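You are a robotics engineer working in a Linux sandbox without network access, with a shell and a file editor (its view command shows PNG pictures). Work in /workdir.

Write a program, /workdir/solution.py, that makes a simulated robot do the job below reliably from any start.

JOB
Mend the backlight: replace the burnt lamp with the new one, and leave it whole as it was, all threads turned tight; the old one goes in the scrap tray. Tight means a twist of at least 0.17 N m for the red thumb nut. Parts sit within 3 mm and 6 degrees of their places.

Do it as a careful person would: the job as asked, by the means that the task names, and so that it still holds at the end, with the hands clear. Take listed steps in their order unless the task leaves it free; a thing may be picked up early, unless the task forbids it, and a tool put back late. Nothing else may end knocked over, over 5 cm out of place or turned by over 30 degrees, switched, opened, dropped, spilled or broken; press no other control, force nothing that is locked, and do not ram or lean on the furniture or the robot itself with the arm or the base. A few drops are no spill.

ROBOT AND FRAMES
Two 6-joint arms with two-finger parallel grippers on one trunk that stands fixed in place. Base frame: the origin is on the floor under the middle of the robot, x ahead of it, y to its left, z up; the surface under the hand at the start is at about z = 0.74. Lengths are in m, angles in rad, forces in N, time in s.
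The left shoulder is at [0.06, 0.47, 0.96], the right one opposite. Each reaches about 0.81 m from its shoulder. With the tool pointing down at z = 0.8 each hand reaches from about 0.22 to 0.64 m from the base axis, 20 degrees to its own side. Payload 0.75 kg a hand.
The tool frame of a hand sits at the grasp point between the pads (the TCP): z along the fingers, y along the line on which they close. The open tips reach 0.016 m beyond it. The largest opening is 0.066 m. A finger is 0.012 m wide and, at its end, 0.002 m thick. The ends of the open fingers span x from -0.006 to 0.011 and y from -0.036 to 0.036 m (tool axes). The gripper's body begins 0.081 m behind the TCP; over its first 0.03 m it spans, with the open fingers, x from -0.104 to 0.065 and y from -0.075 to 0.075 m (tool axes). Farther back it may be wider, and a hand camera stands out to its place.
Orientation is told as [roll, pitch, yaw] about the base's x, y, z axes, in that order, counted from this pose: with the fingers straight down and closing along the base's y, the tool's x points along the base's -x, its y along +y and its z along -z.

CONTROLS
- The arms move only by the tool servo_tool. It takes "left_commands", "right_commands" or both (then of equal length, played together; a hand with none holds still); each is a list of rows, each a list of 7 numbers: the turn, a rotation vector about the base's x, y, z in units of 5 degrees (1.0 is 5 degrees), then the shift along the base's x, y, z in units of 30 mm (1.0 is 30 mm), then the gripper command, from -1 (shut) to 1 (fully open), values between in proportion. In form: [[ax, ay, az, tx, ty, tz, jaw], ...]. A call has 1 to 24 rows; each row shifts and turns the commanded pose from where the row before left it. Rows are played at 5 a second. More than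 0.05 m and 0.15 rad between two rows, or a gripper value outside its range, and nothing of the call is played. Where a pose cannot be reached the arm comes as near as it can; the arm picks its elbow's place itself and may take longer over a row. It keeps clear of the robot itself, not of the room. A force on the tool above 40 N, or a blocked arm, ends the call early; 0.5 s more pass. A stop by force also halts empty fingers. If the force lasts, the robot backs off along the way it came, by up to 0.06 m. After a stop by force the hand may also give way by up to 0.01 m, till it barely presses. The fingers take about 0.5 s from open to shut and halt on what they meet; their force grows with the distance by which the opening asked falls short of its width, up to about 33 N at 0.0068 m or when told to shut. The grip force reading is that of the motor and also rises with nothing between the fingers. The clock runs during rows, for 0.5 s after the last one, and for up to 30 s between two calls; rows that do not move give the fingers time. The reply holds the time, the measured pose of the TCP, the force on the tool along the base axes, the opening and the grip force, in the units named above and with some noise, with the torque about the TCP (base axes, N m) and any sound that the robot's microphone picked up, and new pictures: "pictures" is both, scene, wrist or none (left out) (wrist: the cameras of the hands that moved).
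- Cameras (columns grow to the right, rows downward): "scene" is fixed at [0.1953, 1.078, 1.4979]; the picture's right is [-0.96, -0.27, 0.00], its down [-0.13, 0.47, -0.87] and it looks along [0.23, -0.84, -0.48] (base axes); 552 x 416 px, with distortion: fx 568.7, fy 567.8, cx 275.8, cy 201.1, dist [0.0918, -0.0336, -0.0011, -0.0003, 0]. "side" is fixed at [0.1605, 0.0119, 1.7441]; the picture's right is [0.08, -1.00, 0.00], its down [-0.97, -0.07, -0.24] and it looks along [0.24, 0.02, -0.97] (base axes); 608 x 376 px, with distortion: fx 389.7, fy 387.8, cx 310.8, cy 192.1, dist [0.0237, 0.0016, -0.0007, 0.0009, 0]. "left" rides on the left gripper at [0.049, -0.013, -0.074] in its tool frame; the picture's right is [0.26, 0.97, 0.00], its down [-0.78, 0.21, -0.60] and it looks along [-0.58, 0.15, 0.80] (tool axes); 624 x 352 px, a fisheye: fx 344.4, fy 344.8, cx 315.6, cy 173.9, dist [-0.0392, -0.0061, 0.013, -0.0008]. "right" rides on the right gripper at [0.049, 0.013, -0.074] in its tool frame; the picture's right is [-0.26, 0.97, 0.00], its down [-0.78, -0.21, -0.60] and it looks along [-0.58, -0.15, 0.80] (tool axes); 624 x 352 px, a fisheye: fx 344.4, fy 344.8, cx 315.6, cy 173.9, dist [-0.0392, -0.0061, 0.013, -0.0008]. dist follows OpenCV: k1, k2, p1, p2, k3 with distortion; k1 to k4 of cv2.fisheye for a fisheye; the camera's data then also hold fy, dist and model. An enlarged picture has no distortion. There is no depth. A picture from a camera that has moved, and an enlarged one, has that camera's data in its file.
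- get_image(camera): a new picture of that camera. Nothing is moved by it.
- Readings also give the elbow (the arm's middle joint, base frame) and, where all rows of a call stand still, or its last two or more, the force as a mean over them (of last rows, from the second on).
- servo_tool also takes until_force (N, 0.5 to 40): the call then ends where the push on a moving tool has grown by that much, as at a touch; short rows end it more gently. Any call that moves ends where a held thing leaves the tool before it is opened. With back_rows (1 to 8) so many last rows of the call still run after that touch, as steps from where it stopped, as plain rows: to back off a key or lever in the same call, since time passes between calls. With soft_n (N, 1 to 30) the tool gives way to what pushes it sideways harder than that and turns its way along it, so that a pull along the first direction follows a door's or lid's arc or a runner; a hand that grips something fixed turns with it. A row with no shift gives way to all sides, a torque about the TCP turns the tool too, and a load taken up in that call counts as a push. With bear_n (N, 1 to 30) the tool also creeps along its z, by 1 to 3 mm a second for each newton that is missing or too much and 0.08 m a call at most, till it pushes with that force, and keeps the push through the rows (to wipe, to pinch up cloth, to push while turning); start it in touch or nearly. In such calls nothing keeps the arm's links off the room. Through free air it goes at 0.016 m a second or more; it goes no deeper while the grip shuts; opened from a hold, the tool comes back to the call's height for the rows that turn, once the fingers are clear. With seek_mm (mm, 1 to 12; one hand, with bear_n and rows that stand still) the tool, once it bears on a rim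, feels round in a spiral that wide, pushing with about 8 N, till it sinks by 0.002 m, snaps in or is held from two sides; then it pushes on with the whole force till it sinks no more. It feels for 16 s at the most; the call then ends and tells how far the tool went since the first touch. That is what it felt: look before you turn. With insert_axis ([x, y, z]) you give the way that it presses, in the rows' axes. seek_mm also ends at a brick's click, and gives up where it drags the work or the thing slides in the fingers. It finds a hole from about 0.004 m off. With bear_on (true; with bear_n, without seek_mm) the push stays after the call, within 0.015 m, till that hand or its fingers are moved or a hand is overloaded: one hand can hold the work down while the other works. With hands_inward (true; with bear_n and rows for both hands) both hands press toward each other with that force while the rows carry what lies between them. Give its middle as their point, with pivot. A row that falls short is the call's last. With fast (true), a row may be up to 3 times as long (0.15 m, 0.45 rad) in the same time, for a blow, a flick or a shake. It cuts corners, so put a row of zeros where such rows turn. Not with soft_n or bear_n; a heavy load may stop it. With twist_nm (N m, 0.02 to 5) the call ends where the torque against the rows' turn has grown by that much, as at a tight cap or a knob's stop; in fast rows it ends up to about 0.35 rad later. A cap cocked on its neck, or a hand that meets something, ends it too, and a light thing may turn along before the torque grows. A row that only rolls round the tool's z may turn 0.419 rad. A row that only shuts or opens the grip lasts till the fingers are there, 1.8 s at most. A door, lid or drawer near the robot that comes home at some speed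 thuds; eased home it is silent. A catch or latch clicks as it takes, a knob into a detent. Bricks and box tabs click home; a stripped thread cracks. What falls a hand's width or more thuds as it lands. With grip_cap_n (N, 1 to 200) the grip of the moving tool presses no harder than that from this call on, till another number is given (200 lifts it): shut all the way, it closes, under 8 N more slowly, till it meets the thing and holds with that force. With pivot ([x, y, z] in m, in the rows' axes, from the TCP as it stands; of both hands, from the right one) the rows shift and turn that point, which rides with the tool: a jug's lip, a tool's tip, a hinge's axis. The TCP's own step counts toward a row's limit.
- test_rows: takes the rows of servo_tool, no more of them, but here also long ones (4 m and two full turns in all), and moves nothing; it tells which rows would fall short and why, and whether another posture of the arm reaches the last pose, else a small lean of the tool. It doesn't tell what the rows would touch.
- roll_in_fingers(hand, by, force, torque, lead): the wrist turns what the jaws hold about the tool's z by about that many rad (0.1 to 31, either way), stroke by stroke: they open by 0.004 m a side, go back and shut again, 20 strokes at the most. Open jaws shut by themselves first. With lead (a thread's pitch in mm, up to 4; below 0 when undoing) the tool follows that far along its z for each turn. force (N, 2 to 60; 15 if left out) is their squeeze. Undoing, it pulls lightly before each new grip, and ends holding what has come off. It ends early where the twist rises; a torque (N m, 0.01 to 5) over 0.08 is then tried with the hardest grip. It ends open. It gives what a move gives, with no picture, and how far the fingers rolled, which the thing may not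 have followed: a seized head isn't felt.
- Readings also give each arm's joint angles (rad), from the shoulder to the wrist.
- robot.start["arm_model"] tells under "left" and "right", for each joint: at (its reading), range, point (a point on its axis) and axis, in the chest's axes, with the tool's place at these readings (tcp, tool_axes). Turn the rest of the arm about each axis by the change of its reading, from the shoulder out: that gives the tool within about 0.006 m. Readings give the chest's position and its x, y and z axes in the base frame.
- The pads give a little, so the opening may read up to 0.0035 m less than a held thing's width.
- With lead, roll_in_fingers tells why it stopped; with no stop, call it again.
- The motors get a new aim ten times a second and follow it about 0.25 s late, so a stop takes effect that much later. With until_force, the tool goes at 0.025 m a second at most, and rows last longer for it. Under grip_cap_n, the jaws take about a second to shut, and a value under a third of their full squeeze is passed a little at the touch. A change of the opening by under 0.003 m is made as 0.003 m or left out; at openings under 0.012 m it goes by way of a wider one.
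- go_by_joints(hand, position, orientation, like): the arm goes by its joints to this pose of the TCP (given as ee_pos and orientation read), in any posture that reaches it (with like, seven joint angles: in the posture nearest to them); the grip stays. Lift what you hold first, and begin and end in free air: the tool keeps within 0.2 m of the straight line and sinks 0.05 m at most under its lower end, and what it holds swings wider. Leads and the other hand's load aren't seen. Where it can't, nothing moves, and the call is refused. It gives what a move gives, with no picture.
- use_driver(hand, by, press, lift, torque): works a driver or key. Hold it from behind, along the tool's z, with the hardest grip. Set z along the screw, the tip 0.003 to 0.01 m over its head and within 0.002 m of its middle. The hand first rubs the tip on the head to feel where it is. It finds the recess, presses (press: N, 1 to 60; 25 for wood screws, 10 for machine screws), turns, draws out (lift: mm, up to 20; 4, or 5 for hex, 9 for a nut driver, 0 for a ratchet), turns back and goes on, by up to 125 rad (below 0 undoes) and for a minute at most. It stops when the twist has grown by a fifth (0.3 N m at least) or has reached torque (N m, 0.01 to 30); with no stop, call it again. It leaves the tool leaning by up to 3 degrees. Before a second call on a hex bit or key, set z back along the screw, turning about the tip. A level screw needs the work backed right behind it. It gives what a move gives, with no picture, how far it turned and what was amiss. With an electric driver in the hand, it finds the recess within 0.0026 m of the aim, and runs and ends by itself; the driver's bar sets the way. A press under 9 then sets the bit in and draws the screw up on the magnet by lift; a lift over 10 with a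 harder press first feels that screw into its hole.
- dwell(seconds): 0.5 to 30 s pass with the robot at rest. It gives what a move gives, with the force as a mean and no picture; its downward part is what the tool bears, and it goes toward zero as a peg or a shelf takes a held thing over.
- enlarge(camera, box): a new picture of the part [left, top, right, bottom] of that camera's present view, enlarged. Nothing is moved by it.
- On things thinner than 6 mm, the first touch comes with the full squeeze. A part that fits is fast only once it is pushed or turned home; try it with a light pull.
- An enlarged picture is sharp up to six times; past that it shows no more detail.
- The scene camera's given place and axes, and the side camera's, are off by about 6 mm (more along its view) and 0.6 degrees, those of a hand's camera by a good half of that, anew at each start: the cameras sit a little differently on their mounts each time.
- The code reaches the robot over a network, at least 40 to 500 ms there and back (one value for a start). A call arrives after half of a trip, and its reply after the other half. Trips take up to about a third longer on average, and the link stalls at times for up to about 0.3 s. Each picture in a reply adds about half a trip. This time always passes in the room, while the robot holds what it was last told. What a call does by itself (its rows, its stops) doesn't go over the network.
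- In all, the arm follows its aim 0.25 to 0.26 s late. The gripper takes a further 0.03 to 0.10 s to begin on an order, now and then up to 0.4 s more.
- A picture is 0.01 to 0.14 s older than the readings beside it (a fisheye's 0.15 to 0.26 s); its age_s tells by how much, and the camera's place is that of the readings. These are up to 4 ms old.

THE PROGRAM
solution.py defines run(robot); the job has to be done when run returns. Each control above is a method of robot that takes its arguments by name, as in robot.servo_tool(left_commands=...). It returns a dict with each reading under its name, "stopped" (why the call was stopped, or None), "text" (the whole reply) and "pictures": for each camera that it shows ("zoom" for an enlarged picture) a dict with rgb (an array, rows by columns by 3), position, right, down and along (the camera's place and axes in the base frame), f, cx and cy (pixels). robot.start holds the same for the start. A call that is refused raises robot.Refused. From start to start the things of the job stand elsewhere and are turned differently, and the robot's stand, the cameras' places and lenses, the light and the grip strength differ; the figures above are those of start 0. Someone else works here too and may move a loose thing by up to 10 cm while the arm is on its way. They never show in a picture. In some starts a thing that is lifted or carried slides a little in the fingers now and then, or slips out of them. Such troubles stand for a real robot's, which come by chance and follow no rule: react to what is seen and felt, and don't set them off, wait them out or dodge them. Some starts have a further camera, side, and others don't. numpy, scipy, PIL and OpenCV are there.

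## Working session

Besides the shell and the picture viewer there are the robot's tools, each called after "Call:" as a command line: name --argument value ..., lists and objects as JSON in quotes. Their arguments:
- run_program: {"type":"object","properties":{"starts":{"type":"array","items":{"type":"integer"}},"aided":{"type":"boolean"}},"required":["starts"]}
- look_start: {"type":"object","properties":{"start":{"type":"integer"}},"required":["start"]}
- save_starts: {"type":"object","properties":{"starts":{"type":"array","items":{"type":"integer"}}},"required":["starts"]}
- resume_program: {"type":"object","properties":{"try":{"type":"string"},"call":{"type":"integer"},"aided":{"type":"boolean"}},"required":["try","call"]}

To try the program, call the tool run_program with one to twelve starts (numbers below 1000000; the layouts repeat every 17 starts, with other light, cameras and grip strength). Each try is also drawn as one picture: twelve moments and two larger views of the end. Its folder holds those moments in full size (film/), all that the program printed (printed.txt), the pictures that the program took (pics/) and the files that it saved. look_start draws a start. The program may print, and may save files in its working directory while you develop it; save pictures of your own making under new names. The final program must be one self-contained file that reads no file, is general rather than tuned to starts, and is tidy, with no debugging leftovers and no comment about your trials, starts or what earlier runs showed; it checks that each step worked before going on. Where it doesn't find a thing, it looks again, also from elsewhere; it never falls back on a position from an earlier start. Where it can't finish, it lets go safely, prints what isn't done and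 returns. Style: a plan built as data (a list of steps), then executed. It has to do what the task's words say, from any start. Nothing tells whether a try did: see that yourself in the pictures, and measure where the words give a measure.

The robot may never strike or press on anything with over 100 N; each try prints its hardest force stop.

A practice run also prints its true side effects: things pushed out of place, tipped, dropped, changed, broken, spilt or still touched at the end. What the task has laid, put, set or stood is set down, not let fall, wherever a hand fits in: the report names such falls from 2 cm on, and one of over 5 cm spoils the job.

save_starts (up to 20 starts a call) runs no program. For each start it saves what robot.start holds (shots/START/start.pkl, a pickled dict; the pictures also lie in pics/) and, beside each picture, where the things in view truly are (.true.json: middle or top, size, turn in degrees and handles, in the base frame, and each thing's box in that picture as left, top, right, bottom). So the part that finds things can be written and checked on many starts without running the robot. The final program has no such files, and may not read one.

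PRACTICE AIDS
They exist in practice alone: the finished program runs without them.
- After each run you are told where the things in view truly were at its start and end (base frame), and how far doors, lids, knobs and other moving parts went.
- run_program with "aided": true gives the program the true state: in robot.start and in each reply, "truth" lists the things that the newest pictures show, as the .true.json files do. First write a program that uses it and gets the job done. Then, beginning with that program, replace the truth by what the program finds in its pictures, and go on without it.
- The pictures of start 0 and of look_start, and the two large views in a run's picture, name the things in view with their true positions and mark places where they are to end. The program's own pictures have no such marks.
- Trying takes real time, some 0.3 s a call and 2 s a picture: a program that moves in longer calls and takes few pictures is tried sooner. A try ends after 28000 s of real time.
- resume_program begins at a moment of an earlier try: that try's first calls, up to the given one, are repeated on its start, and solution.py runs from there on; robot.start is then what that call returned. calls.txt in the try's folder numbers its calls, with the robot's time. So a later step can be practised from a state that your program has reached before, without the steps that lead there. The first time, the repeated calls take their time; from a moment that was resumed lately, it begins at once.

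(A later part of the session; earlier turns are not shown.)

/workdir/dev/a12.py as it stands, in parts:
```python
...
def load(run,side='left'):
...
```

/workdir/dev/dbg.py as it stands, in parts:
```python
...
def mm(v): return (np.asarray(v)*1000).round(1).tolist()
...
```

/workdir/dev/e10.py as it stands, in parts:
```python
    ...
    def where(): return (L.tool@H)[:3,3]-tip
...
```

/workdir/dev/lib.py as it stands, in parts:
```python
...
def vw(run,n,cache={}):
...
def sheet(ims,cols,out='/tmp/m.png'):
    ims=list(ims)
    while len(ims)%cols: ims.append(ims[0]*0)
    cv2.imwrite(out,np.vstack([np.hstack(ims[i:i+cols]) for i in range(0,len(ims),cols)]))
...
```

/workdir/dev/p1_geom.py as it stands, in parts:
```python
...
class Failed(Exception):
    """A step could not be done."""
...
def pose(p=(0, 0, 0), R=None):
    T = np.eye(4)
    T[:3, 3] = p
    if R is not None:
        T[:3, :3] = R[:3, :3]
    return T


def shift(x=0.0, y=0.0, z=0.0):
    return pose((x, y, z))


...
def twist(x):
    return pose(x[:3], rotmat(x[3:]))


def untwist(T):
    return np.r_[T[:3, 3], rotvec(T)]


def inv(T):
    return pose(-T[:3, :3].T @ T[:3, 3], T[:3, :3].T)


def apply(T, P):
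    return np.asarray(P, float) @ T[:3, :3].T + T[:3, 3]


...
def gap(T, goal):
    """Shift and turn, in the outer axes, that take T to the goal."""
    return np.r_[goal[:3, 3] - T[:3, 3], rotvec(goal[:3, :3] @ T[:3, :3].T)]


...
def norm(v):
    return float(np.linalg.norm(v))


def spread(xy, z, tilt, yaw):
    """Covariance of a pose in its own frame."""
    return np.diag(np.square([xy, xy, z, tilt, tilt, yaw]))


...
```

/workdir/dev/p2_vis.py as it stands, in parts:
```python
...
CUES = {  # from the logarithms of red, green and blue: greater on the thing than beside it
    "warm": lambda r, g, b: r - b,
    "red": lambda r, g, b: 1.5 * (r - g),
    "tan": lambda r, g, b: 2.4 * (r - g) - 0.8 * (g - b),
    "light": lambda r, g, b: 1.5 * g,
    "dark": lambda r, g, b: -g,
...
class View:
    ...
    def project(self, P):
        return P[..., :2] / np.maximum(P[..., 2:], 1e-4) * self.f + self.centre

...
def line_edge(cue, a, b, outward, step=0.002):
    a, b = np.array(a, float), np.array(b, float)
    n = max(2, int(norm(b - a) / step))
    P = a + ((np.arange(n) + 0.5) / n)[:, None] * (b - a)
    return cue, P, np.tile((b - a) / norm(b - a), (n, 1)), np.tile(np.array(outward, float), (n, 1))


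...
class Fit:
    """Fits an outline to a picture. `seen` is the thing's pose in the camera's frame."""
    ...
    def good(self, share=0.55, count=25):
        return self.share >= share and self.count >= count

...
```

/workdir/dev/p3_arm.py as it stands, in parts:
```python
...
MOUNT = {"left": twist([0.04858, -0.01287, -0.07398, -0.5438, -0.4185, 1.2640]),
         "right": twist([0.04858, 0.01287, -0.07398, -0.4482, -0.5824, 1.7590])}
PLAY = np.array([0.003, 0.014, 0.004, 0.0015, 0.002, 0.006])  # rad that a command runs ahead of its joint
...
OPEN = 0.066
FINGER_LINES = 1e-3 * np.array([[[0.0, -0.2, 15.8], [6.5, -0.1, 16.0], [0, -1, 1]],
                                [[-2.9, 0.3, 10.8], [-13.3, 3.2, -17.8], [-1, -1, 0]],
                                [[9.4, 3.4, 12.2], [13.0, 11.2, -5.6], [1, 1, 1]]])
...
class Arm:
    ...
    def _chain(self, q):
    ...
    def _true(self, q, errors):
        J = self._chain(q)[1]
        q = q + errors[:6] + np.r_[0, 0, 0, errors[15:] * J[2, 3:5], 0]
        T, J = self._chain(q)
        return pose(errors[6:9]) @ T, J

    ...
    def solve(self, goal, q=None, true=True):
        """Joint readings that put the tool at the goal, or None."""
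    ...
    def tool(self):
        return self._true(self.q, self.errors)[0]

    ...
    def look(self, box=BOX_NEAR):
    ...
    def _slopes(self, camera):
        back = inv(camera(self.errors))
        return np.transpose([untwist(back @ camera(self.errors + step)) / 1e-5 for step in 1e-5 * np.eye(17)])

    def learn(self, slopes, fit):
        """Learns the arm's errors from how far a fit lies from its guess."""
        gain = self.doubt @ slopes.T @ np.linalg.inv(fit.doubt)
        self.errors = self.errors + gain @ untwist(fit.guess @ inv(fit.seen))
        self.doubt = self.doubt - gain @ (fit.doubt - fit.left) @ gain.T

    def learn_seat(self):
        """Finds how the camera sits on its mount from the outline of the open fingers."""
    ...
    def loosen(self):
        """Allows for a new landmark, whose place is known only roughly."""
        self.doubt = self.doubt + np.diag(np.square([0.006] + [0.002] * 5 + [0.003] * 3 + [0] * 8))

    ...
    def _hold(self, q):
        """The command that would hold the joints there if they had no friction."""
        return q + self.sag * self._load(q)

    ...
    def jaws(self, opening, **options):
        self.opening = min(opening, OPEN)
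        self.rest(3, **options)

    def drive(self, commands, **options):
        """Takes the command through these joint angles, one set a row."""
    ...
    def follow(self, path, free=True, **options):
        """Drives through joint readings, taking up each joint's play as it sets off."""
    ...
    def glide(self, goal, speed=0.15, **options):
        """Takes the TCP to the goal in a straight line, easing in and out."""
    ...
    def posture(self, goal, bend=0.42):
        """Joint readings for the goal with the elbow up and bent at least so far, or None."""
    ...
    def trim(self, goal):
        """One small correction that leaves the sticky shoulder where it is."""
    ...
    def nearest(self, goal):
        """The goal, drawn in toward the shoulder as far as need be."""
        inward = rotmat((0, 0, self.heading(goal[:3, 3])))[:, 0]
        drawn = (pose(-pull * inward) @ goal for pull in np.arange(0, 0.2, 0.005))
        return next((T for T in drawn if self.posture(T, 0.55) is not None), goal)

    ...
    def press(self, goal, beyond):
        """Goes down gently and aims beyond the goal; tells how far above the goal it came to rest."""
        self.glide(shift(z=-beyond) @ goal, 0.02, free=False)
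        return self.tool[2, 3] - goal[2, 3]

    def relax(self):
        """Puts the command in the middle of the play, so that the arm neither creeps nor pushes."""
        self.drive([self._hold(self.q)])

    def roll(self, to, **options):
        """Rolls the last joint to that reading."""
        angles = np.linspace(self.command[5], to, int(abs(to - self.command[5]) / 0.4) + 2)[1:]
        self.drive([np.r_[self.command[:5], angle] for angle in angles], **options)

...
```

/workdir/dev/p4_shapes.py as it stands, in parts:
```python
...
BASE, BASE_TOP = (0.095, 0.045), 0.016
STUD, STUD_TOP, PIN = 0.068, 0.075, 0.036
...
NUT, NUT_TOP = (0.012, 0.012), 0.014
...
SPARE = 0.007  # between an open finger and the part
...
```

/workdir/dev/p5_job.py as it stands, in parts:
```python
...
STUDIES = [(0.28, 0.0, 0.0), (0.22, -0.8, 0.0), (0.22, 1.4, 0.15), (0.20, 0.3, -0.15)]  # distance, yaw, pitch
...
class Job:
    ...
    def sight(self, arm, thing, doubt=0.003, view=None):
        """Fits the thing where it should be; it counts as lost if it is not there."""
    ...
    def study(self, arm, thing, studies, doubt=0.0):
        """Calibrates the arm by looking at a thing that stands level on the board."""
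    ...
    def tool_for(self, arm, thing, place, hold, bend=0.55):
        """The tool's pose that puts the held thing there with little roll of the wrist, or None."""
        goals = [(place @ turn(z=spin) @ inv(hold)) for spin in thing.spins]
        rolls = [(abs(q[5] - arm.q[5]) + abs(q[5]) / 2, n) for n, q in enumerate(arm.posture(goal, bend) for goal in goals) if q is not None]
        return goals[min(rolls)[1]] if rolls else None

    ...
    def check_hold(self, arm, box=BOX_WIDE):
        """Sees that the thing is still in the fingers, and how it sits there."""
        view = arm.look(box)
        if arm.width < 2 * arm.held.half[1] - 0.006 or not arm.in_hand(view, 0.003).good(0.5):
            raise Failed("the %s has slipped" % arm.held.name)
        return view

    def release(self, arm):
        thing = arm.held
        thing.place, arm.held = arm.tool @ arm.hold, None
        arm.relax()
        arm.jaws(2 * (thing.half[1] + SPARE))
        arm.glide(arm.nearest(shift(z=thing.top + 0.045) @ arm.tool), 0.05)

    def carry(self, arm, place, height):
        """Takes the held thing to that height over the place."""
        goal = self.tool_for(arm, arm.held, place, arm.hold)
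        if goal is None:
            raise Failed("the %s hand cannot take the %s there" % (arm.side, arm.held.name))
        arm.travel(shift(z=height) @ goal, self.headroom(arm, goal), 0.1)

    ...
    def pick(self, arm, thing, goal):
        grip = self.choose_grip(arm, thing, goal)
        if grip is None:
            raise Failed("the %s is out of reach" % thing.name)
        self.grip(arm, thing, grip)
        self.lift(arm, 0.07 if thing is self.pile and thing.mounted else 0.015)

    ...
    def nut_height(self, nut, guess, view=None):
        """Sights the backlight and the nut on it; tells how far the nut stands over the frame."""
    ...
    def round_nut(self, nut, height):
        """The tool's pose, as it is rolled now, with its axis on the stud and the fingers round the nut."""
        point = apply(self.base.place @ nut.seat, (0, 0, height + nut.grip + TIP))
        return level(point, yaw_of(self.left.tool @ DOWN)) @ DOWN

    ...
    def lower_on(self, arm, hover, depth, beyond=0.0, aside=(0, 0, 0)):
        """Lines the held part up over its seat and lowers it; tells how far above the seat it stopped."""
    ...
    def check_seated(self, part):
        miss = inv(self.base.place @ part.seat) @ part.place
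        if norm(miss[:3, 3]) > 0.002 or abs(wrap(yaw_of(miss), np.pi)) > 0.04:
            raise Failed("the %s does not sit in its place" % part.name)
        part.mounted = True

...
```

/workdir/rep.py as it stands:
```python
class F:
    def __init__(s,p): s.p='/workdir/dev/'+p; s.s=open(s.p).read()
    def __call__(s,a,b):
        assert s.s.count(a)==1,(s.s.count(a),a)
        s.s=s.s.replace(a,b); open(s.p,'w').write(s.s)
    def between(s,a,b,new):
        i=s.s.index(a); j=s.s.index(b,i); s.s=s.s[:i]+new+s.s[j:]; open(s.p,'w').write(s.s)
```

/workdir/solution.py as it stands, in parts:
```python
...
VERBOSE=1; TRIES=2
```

View /tmp/m.png

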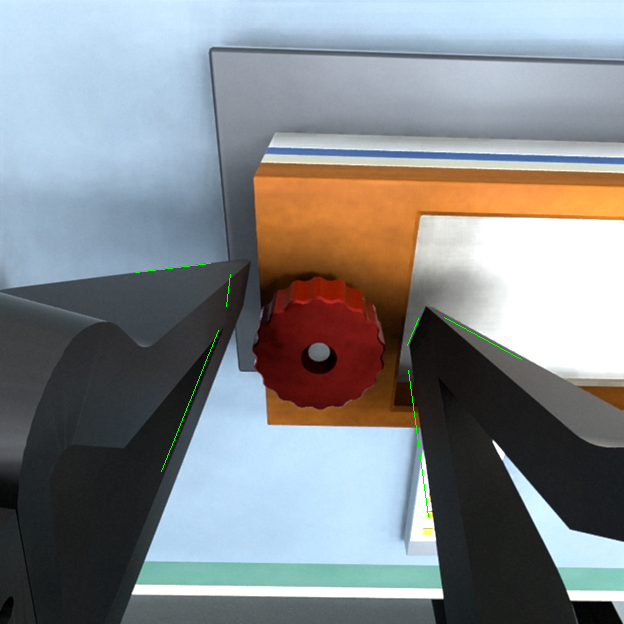

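```bash
cd /workdir; cat > dev/a28.py <<'EOF'
exec(open('/workdir/dev/lib.py').read())
def over(v,seat=None):
    im=np.clip(v.rgb[...,::-1]*1.8,0,255).astype(np.uint8)
    for side in (-1,1):
        for line in FINGER_LINES:
            Pp=(line[:2]+[0,v.meta['width']/2,0])*[1,side,1]; uv=v.project(apply(inv(v.meta['seat'] if seat is None else seat),Pp)); cv2.line(im,tuple(uv[0].round().astype(int)),tuple(uv[1].round().astype(int)),(0,255,0),1)
    return im
ims=[]
for run,ns in (('runs/035_start4',None),('runs/035_start0',None),('runs/035_start9',None)):
    L={l['n']:l for l in pickle.load(open(run+'/log.pkl','rb')) if 'n' in l}
    N=[n for n in sorted(L) if L[n]['side']=='left']
    print(run,[(n,mm(untwist(inv(MOUNT['left'])@L[n]['seat'])[:3]),L[n]['width']) for n in N[:9]])
    first=[i for i,n in enumerate(N) if norm(untwist(inv(MOUNT['left'])@L[n]['seat']))>1e-6][0]
    ims.append(over(vw(run,N[first-1]),L[N[first]]['seat'])[150:520]); n=[n for n in N if abs(L[n]['width']-0.038)<0.001][0]; ims.append(over(vw(run,n))[150:520])
sheet(ims,2)
EOF
python3 dev/a28.py
```

```text
runs/035_start4 [(10, [0.0, 0.0, 0.0], 0.066), (11, [1.6, 1.9, 4.0], 0.066), (14, [1.6, 1.9, 4.0], 0.066), (17, [1.8, 2.0, 3.9], 0.066), (20, [1.7, 1.9, 4.0], 0.066), (23, [0.9, 2.0, 3.9], 0.066), (51, [1.0, 2.3, 3.8], 0.066), (59, [1.0, 2.3, 3.8], 0.066), (63, [1.0, 2.3, 3.8], 0.066)]
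runs/035_start0 [(10, [0.0, 0.0, 0.0], 0.066), (18, [0.0, 0.0, 0.0], 0.066), (21, [0.0, 0.0, 0.0], 0.066), (22, [-1.1, 0.1, 4.6], 0.066), (25, [-1.1, 0.1, 4.6], 0.066), (28, [-1.2, 0.1, 4.6], 0.066), (31, [-1.1, 0.3, 4.6], 0.066), (34, [-1.1, 0.3, 4.6], 0.066), (67, [-1.1, 0.2, 4.6], 0.066)]
runs/035_start9 [(10, [0.0, 0.0, 0.0], 0.066), (11, [-4.1, 1.7, 0.0], 0.066), (14, [-4.1, 1.7, 0.0], 0.066), (17, [-4.1, 1.8, 0.0], 0.066), (20, [-4.1, 1.6, 0.0], 0.066), (23, [-3.9, 1.4, -0.0], 0.066), (52, [-3.9, 1.3, 0.0], 0.066), (56, [-3.9, 1.3, 0.0], 0.066), (59, [-3.9, 1.3, 0.0], 0.066)]
```

View /tmp/m.png

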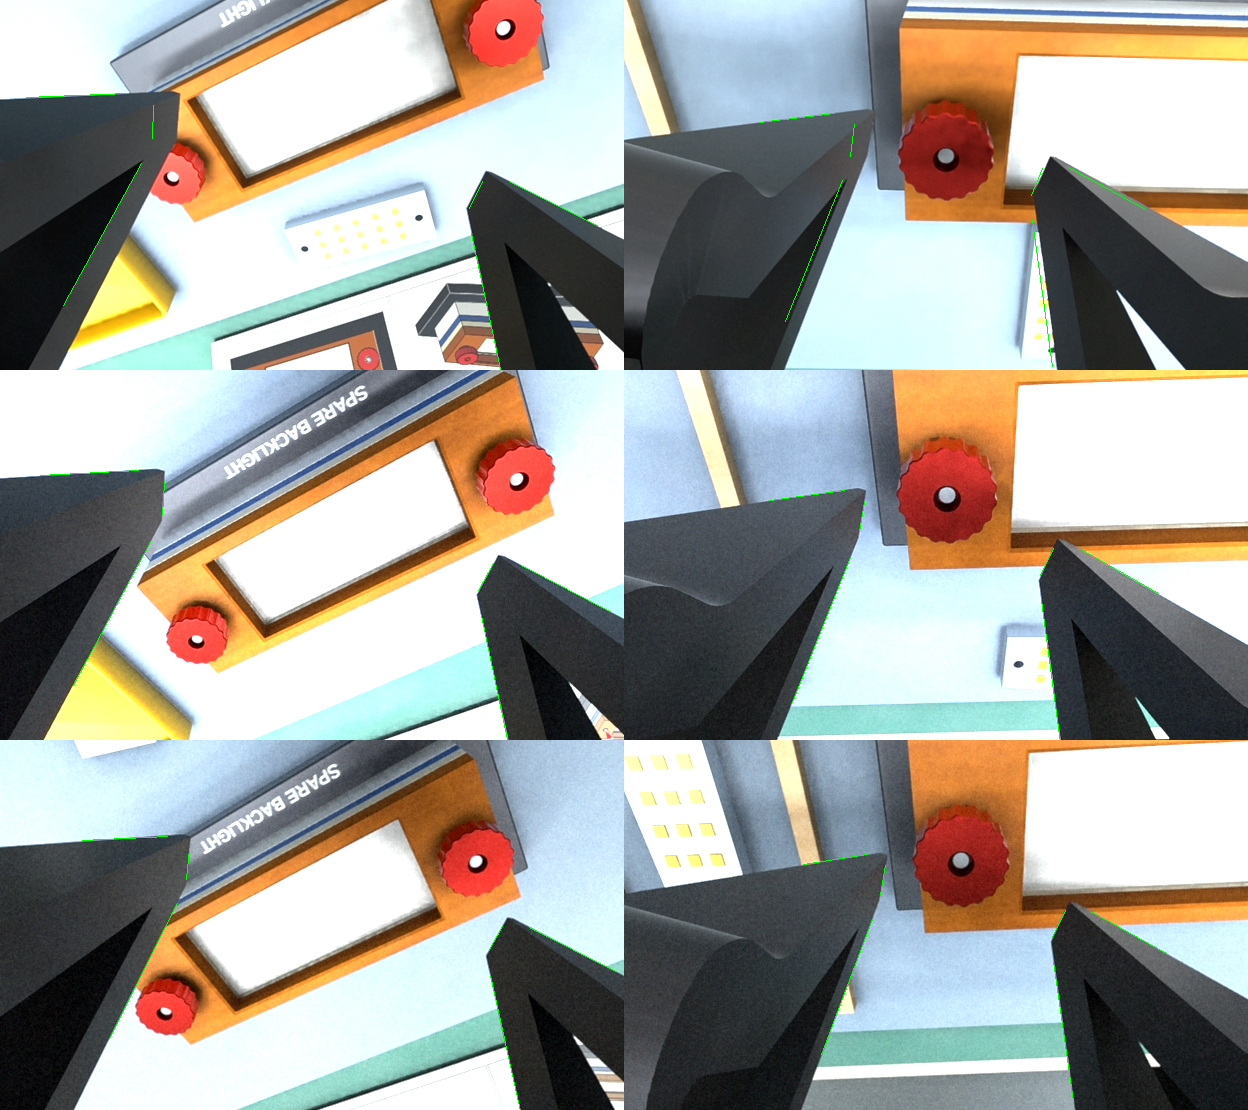

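```bash
cd /workdir; cat > dev/a29.py <<'EOF'
exec(open('/workdir/dev/lib.py').read())
import glob,os
CUES['black']=lambda r,g,b: -np.maximum(np.maximum(r,g),np.maximum(b,FLOOR))
def test(v,side,cue,err):
    def fingers(eye):
        lines = FINGER_LINES + np.outer([1, 1, 0], [0, v.meta['width'] / 2, 0])
        return [line_edge(cue, *line * [1, s, 1], 0.001) for s in (-1, 1) for line in lines]
    v.free=np.ones_like(v.free); D=np.diag(np.square([0.0035]*3+[0.006]*3))
    f=Fit(v,fingers,inv(MOUNT[side]@twist(err)),D+spread(1e-4,1e-4,2e-4,2e-4))
    return untwist(inv(MOUNT[side])@inv(f.seen)),f.share
rng=np.random.default_rng(0)
for run in sorted(glob.glob('runs/027*')+glob.glob('runs/028*')+glob.glob('runs/035*')):
    if not os.path.exists(run+'/log.pkl'): continue
    L={l['n']:l for l in pickle.load(open(run+'/log.pkl','rb')) if 'n' in l}
    for side in ('left','right'):
        N=[n for n in sorted(L) if L[n]['side']==side and L[n]['width']>0.065 and abs(L[n]['f']-486)<25][:8]
        if not N: continue
        out=[]
        for cue,FLOOR in (('dark',0),('black',np.log(50+12)),('black',np.log(65+12))):
            R=[test(vw(run,n),side,cue,np.zeros(6)) for n in N]; E=np.array([r[0][:3] for r in R]); S=np.array([r[1] for r in R])
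            out.append('%s sd%s sh%.2f-%.2f'%(mm(np.median(E,0)),mm(np.abs(E-np.median(E,0)).max()),S.min(),S.max()))
        print(run[5:],side[0],len(N),' | '.join(out))
EOF
python3 dev/a29.py
```

```text
028_start12 l 8 [0.4, 0.6, 0.2] sd0.1 sh0.92-1.00 | [0.4, 0.6, 0.2] sd0.1 sh0.93-1.00 | [0.4, 0.6, 0.2] sd0.1 sh0.89-1.00
028_start12 r 7 [-2.0, -0.0, -6.6] sd8.3 sh0.87-1.00 | [-2.0, -0.0, -6.6] sd0.1 sh0.73-1.00 | [-2.0, -0.0, -6.6] sd0.1 sh0.69-1.00
035_start0 l 8 [-1.1, 0.1, 4.6] sd0.0 sh0.95-1.00 | [-1.1, 0.1, 4.6] sd0.0 sh0.99-1.00 | [-1.1, 0.1, 4.6] sd0.0 sh0.97-1.00
035_start0 r 6 [0.4, -1.4, -6.2] sd0.0 sh0.98-1.00 | [0.4, -1.4, -6.2] sd0.0 sh0.95-1.00 | [0.4, -1.4, -6.2] sd0.0 sh0.94-1.00
035_start4 l 8 [-1.7, 4.0, -3.9] sd8.5 sh0.71-1.00 | [-1.7, 4.0, -3.9] sd0.1 sh0.80-1.00 | [-1.7, 4.0, -3.9] sd0.1 sh0.70-1.00
035_start4 r 5 [-1.4, 2.2, 3.2] sd0.1 sh0.90-1.00 | [-1.4, 2.2, 3.2] sd0.0 sh0.95-1.00 | [-1.4, 2.2, 3.2] sd0.0 sh0.95-1.00
035_start9 l 8 [-4.1, 1.7, 0.0] sd7.1 sh0.89-1.00 | [-4.1, 1.7, 0.0] sd0.1 sh0.91-1.00 | [-4.1, 1.7, 0.0] sd0.1 sh0.84-1.00
035_start9 r 6 [-0.4, -0.5, 2.0] sd0.1 sh0.88-1.00 | [-0.4, -0.5, 2.0] sd0.1 sh0.88-1.00 | [-0.4, -0.5, 2.0] sd0.1 sh0.79-1.00
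```

```bash
cd /workdir; python3 - <<'EOF'
from rep import F
f=F('p2_vis.py')
f('''    "slate": lambda''','''    "black": lambda r, g, b: -np.maximum(np.maximum(r, g), np.maximum(b, np.log(62))),
    "slate": lambda''')
f=F('p3_arm.py')
f.between('''    def learn_seat(self):''','''    def loosen(self):''','''    def learn_seat(self):
        """Finds how the camera sits on its mount from the outline of the fingers, at two openings."""
        def fingers(eye):
            lines = FINGER_LINES + np.outer([1, 1, 0], [0, self.width / 2, 0])
            return [line_edge("black", *line * [1, side, 1], 0.001) for side in (-1, 1) for line in lines]
        slopes, fits = self._slopes(self._seat), []
        for opening in (0.036, OPEN):
            self.jaws(opening)
            view = self.look()
            view.free = np.ones_like(view.free)
            fits.append(Fit(view, fingers, inv(self.seat), slopes @ self.doubt @ slopes.T + spread(1e-4, 1e-4, 2e-4, 2e-4)))
        self.knows_seat = all(fit.good(0.7) for fit in fits) and norm(gap(fits[0].seen, fits[1].seen)[:3]) < 0.0015
        if self.knows_seat:
            self.learn(slopes, fits[1])

''')
f.between('''    def trim(self, goal):''','''    def nearest(self, goal):''','''    def trim(self, step):
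        """One small correction of the joints that leaves the sticky shoulder where it is."""
        step = step * [1, 0, 1, 1, 1, 1]
        lead = 0.5 * np.clip(self.command - self._hold(self.q), -PLAY, PLAY) * [1, 0, 1, 1, 1, 1]
        lead = np.where(np.abs(step) > 0.25 * PLAY, PLAY * np.sign(step), lead)
        self.drive([self._hold(self.q + step) + lead])

    def settle(self, goal, within, height=0.002, tries=10):
        """Corrects until the readings put the tool at the goal; the demand eases with each try."""
        weights = np.array([1, 1, 0.5, 0.05, 0.05, 0.06])
        for done in range(tries):
            miss, J = gap(self.tool, goal), self._chain(self.q)[1]
            if norm(miss[:2]) < within * (1 + done / tries) and abs(miss[2]) < height and norm(miss[3:]) < 0.016:
                return
            if abs(np.linalg.solve(J, miss)[1]) > 0.014:
                self.glide(goal, 0.05)
            else:
                self.trim(np.linalg.lstsq(J * weights[:, None] * [1, 0, 1, 1, 1, 1], miss * weights, rcond=None)[0])

    def sunk(self, q, height):
        """These joint readings, with the shoulder alone turned to put the TCP at that height."""
        for _ in range(3):
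            T, J = self._true(q, self.errors)
            q = q + np.eye(6)[1] * (height - T[2, 3]) / J[2, 1]
        return q

    def aim(self, goal, hover):
        """Hovers so that the shoulder alone can take the tool down to the goal, however it sticks."""
        end = self.posture(goal)
        above = self._true(self.sunk(end, goal[2, 3] + hover), self.errors)[0]
        if norm(gap(self.tool, above)[:3]) > 0.003:
            self.glide(above, 0.04)
        for done in range(12):
            miss = gap(self._true(self.sunk(self.q, goal[2, 3]), self.errors)[0], goal)
            if norm(miss[:2]) < 0.0004 * (1 + done / 8) and norm(miss[3:]) < 0.012:
                return
            self.trim(end - self.q)

    def dip(self, height):
        self.relax()
        self.follow(np.linspace(self.q, self.sunk(self.q, height), 5)[1:], free=False)

''')
f=F('p4_shapes.py')
f("STUD, STUD_TOP, PIN = 0.068, 0.075, 0.036","STUD, STUD_TOP, PIN, PIN_TOP = 0.068, 0.075, 0.036, 0.0223")
f.between("def bare_outline","def lamp_edges","")
f=F('p5_job.py')
f('''NUT, NUT_TOP, seat=''','''NUT, NUT_TOP, 0.0045, seat=''')
f.between('''    def lower_on(self''','''    def check_seated''','''    def lower_on(self, arm, tips, hover=0.0045, depth=0.0055, aside=(0, 0, 0)):
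        """Lines the held part up over pins whose tips stand so high over its seat, and dips it; tells whether it went on."""
        thing = arm.held
        for _ in range(2):
            view = self.check_hold(arm)
            if thing is not self.pile:
                self.sight(arm, self.base, 0.002, view)
            goal = self.tool_for(arm, thing, self.base.place @ thing.seat @ shift(z=tips), arm.hold, 0.42) @ pose(aside)
            arm.aim(goal, hover)
        arm.dip(goal[2, 3] - depth)
        if thing is not self.pile:
            self.sight(arm, self.base, 0.002)
        return (inv(self.base.place @ thing.seat) @ arm.tool @ arm.hold)[2, 3] < tips - depth / 2

    def fit_lamp(self):
        arm, lamp = self.left, self.new
        self.pick(arm, lamp, self.base.place @ lamp.seat)
        self.carry(arm, self.base.place @ lamp.seat, 0.075)
        self.sight(arm, self.base, 0.003, self.check_hold(arm))
        self.carry(arm, self.base.place @ lamp.seat, 0.014)
        for _ in range(5):
            if self.lower_on(arm, PIN_TOP - BASE_TOP):
                break
            arm.glide(shift(z=0.005) @ arm.tool, 0.03)
        else:
            raise Failed("the new lamp does not go on its pins")
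        arm.press(self.tool_for(arm, lamp, self.base.place @ lamp.seat, arm.hold, 0.42), 0.003)
        self.release(arm)
        view = self.sight(arm, self.base)
        self.sight(arm, lamp, 0.002, view)
        self.check_seated(lamp)

''')
f('''            if self.lower_on(arm, tips + 0.006, tips - 0.007, 0.0, aside) < tips - 0.004:''','''            if self.lower_on(arm, tips, 0.006, 0.008, aside):''')
f.between('''        for number in range(6):
            self.lower_on(arm, tip +''','''        else:
            raise Failed("the thumb nut does not go on''','''        for number in range(6):
            if self.lower_on(arm, tip, 0.0045 if number else 0.008, 0.005, (0, 0 if number else 0.007, 0)) and number:
                break
            view = self.sight(arm, self.base, 0.002)
            rest = inv(self.base.place @ nut.seat) @ arm.tool @ arm.hold
            rest[2, 3], view.doubt = tip, spread(1e-5, 1e-5, 1e-5, 1e-5)
            fit = nut.fit(view, self.base.place @ nut.seat @ rest, 0.003, 1e-5)
            if fit.good(0.6):
                arm.hold = pose((inv(arm.tool) @ fit.place)[:3, 3], arm.hold)
            arm.glide(shift(z=0.005) @ arm.tool, 0.03)
''')
f.between('''    def stroke(self''','''    def take_off_nut''','''    def pinch(self, nut, height):
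        self.left.settle(self.round_nut(nut, height), 0.001)
        self.left.jaws(0.0)
        if abs(self.left.width - 2 * NUT[1] + 0.001) > 0.0025:
            raise Failed("the fingers missed the thumb nut")

    def stroke(self, nut, height, roll):
        """Turns the nut by one swing of the wrist and swings back; tells the nut's new height."""
        arm = self.left
        self.pinch(nut, height)
        arm.roll(roll)
        arm.jaws(2 * (NUT[1] + SPARE))
        arm.roll(-roll)
        return self.nut_height(nut, height + 0.0003 * roll)

''')
f('''            arm.settle(self.round_nut(nut, height), 0.001)
            arm.jaws(0.0)
            tight''','''            self.pinch(nut, height)
            tight''')
f('''        self.study(self.right, self.base, STUDIES[:2])
''','''        self.study(self.right, self.base, STUDIES[:2])
        if not (self.left.knows_seat and self.right.knows_seat):
            raise Failed("the fingers are not to be made out")
''')
f=F('dbg2.py')
f('''    if VERBOSE: print('   #%d press\'''','''    if VERBOSE>1 or VERBOSE and abs(r)>0.0025: print('   #%d press\'''')
EOF
cat >> dev/dbg2.py <<'EOF'
_lo=Job.lower_on
def _lo2(s,arm,tips,*a):
    n=arm.robot.n; r=_lo(s,arm,tips,*a); rest=inv(s.base.place@arm.held.seat)@arm.tool@arm.hold
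    if VERBOSE: print('   #%d-%d dip'%(n,arm.robot.n),r,mm(rest[:3,3]-[0,0,tips]),'hold',mm(arm.hold[:3,3]))
    return r
Job.lower_on=_lo2
EOF
./build.sh "VERBOSE=1; TRIES=2"; cat summ.py | head -20
```

```text
import pickle, json, glob
for s in range(17):
    d=pickle.load(open(f'shots/{s}/start.pkl','rb'))
    th={}
    for f in glob.glob(f'shots/{s}/pics/*.true.json'):
        for t in json.load(open(f))['things']:
            if 'centre' in t: th[(t['name'],tuple(t['centre']))]=t
    print('==',s,list(d['pictures']),d['left_ee_pos'],d['right_ee_pos'], 'scene',d['pictures']['scene']['position'], 'side', d['pictures'].get('side',{}).get('position'))
    for k,t in sorted(th.items()):
        if t['name'] in ('opal pane','blue diffuser frame','white reflector','wooden field frame','red thumb nut') and t.get('size') in ([0.16, 0.056, 0.008],[0.16, 0.056, 0.02],[0.16, 0.056, 0.012],[0.024, 0.024, 0.014]): continue
        print('   ',t['name'],t['centre'],t.get('size'),t.get('yaw'),t.get('foot_top_z'), {k:v for k,v in t.items() if k not in ('name','centre','size','yaw','foot_top_z','box','tilt')})
```

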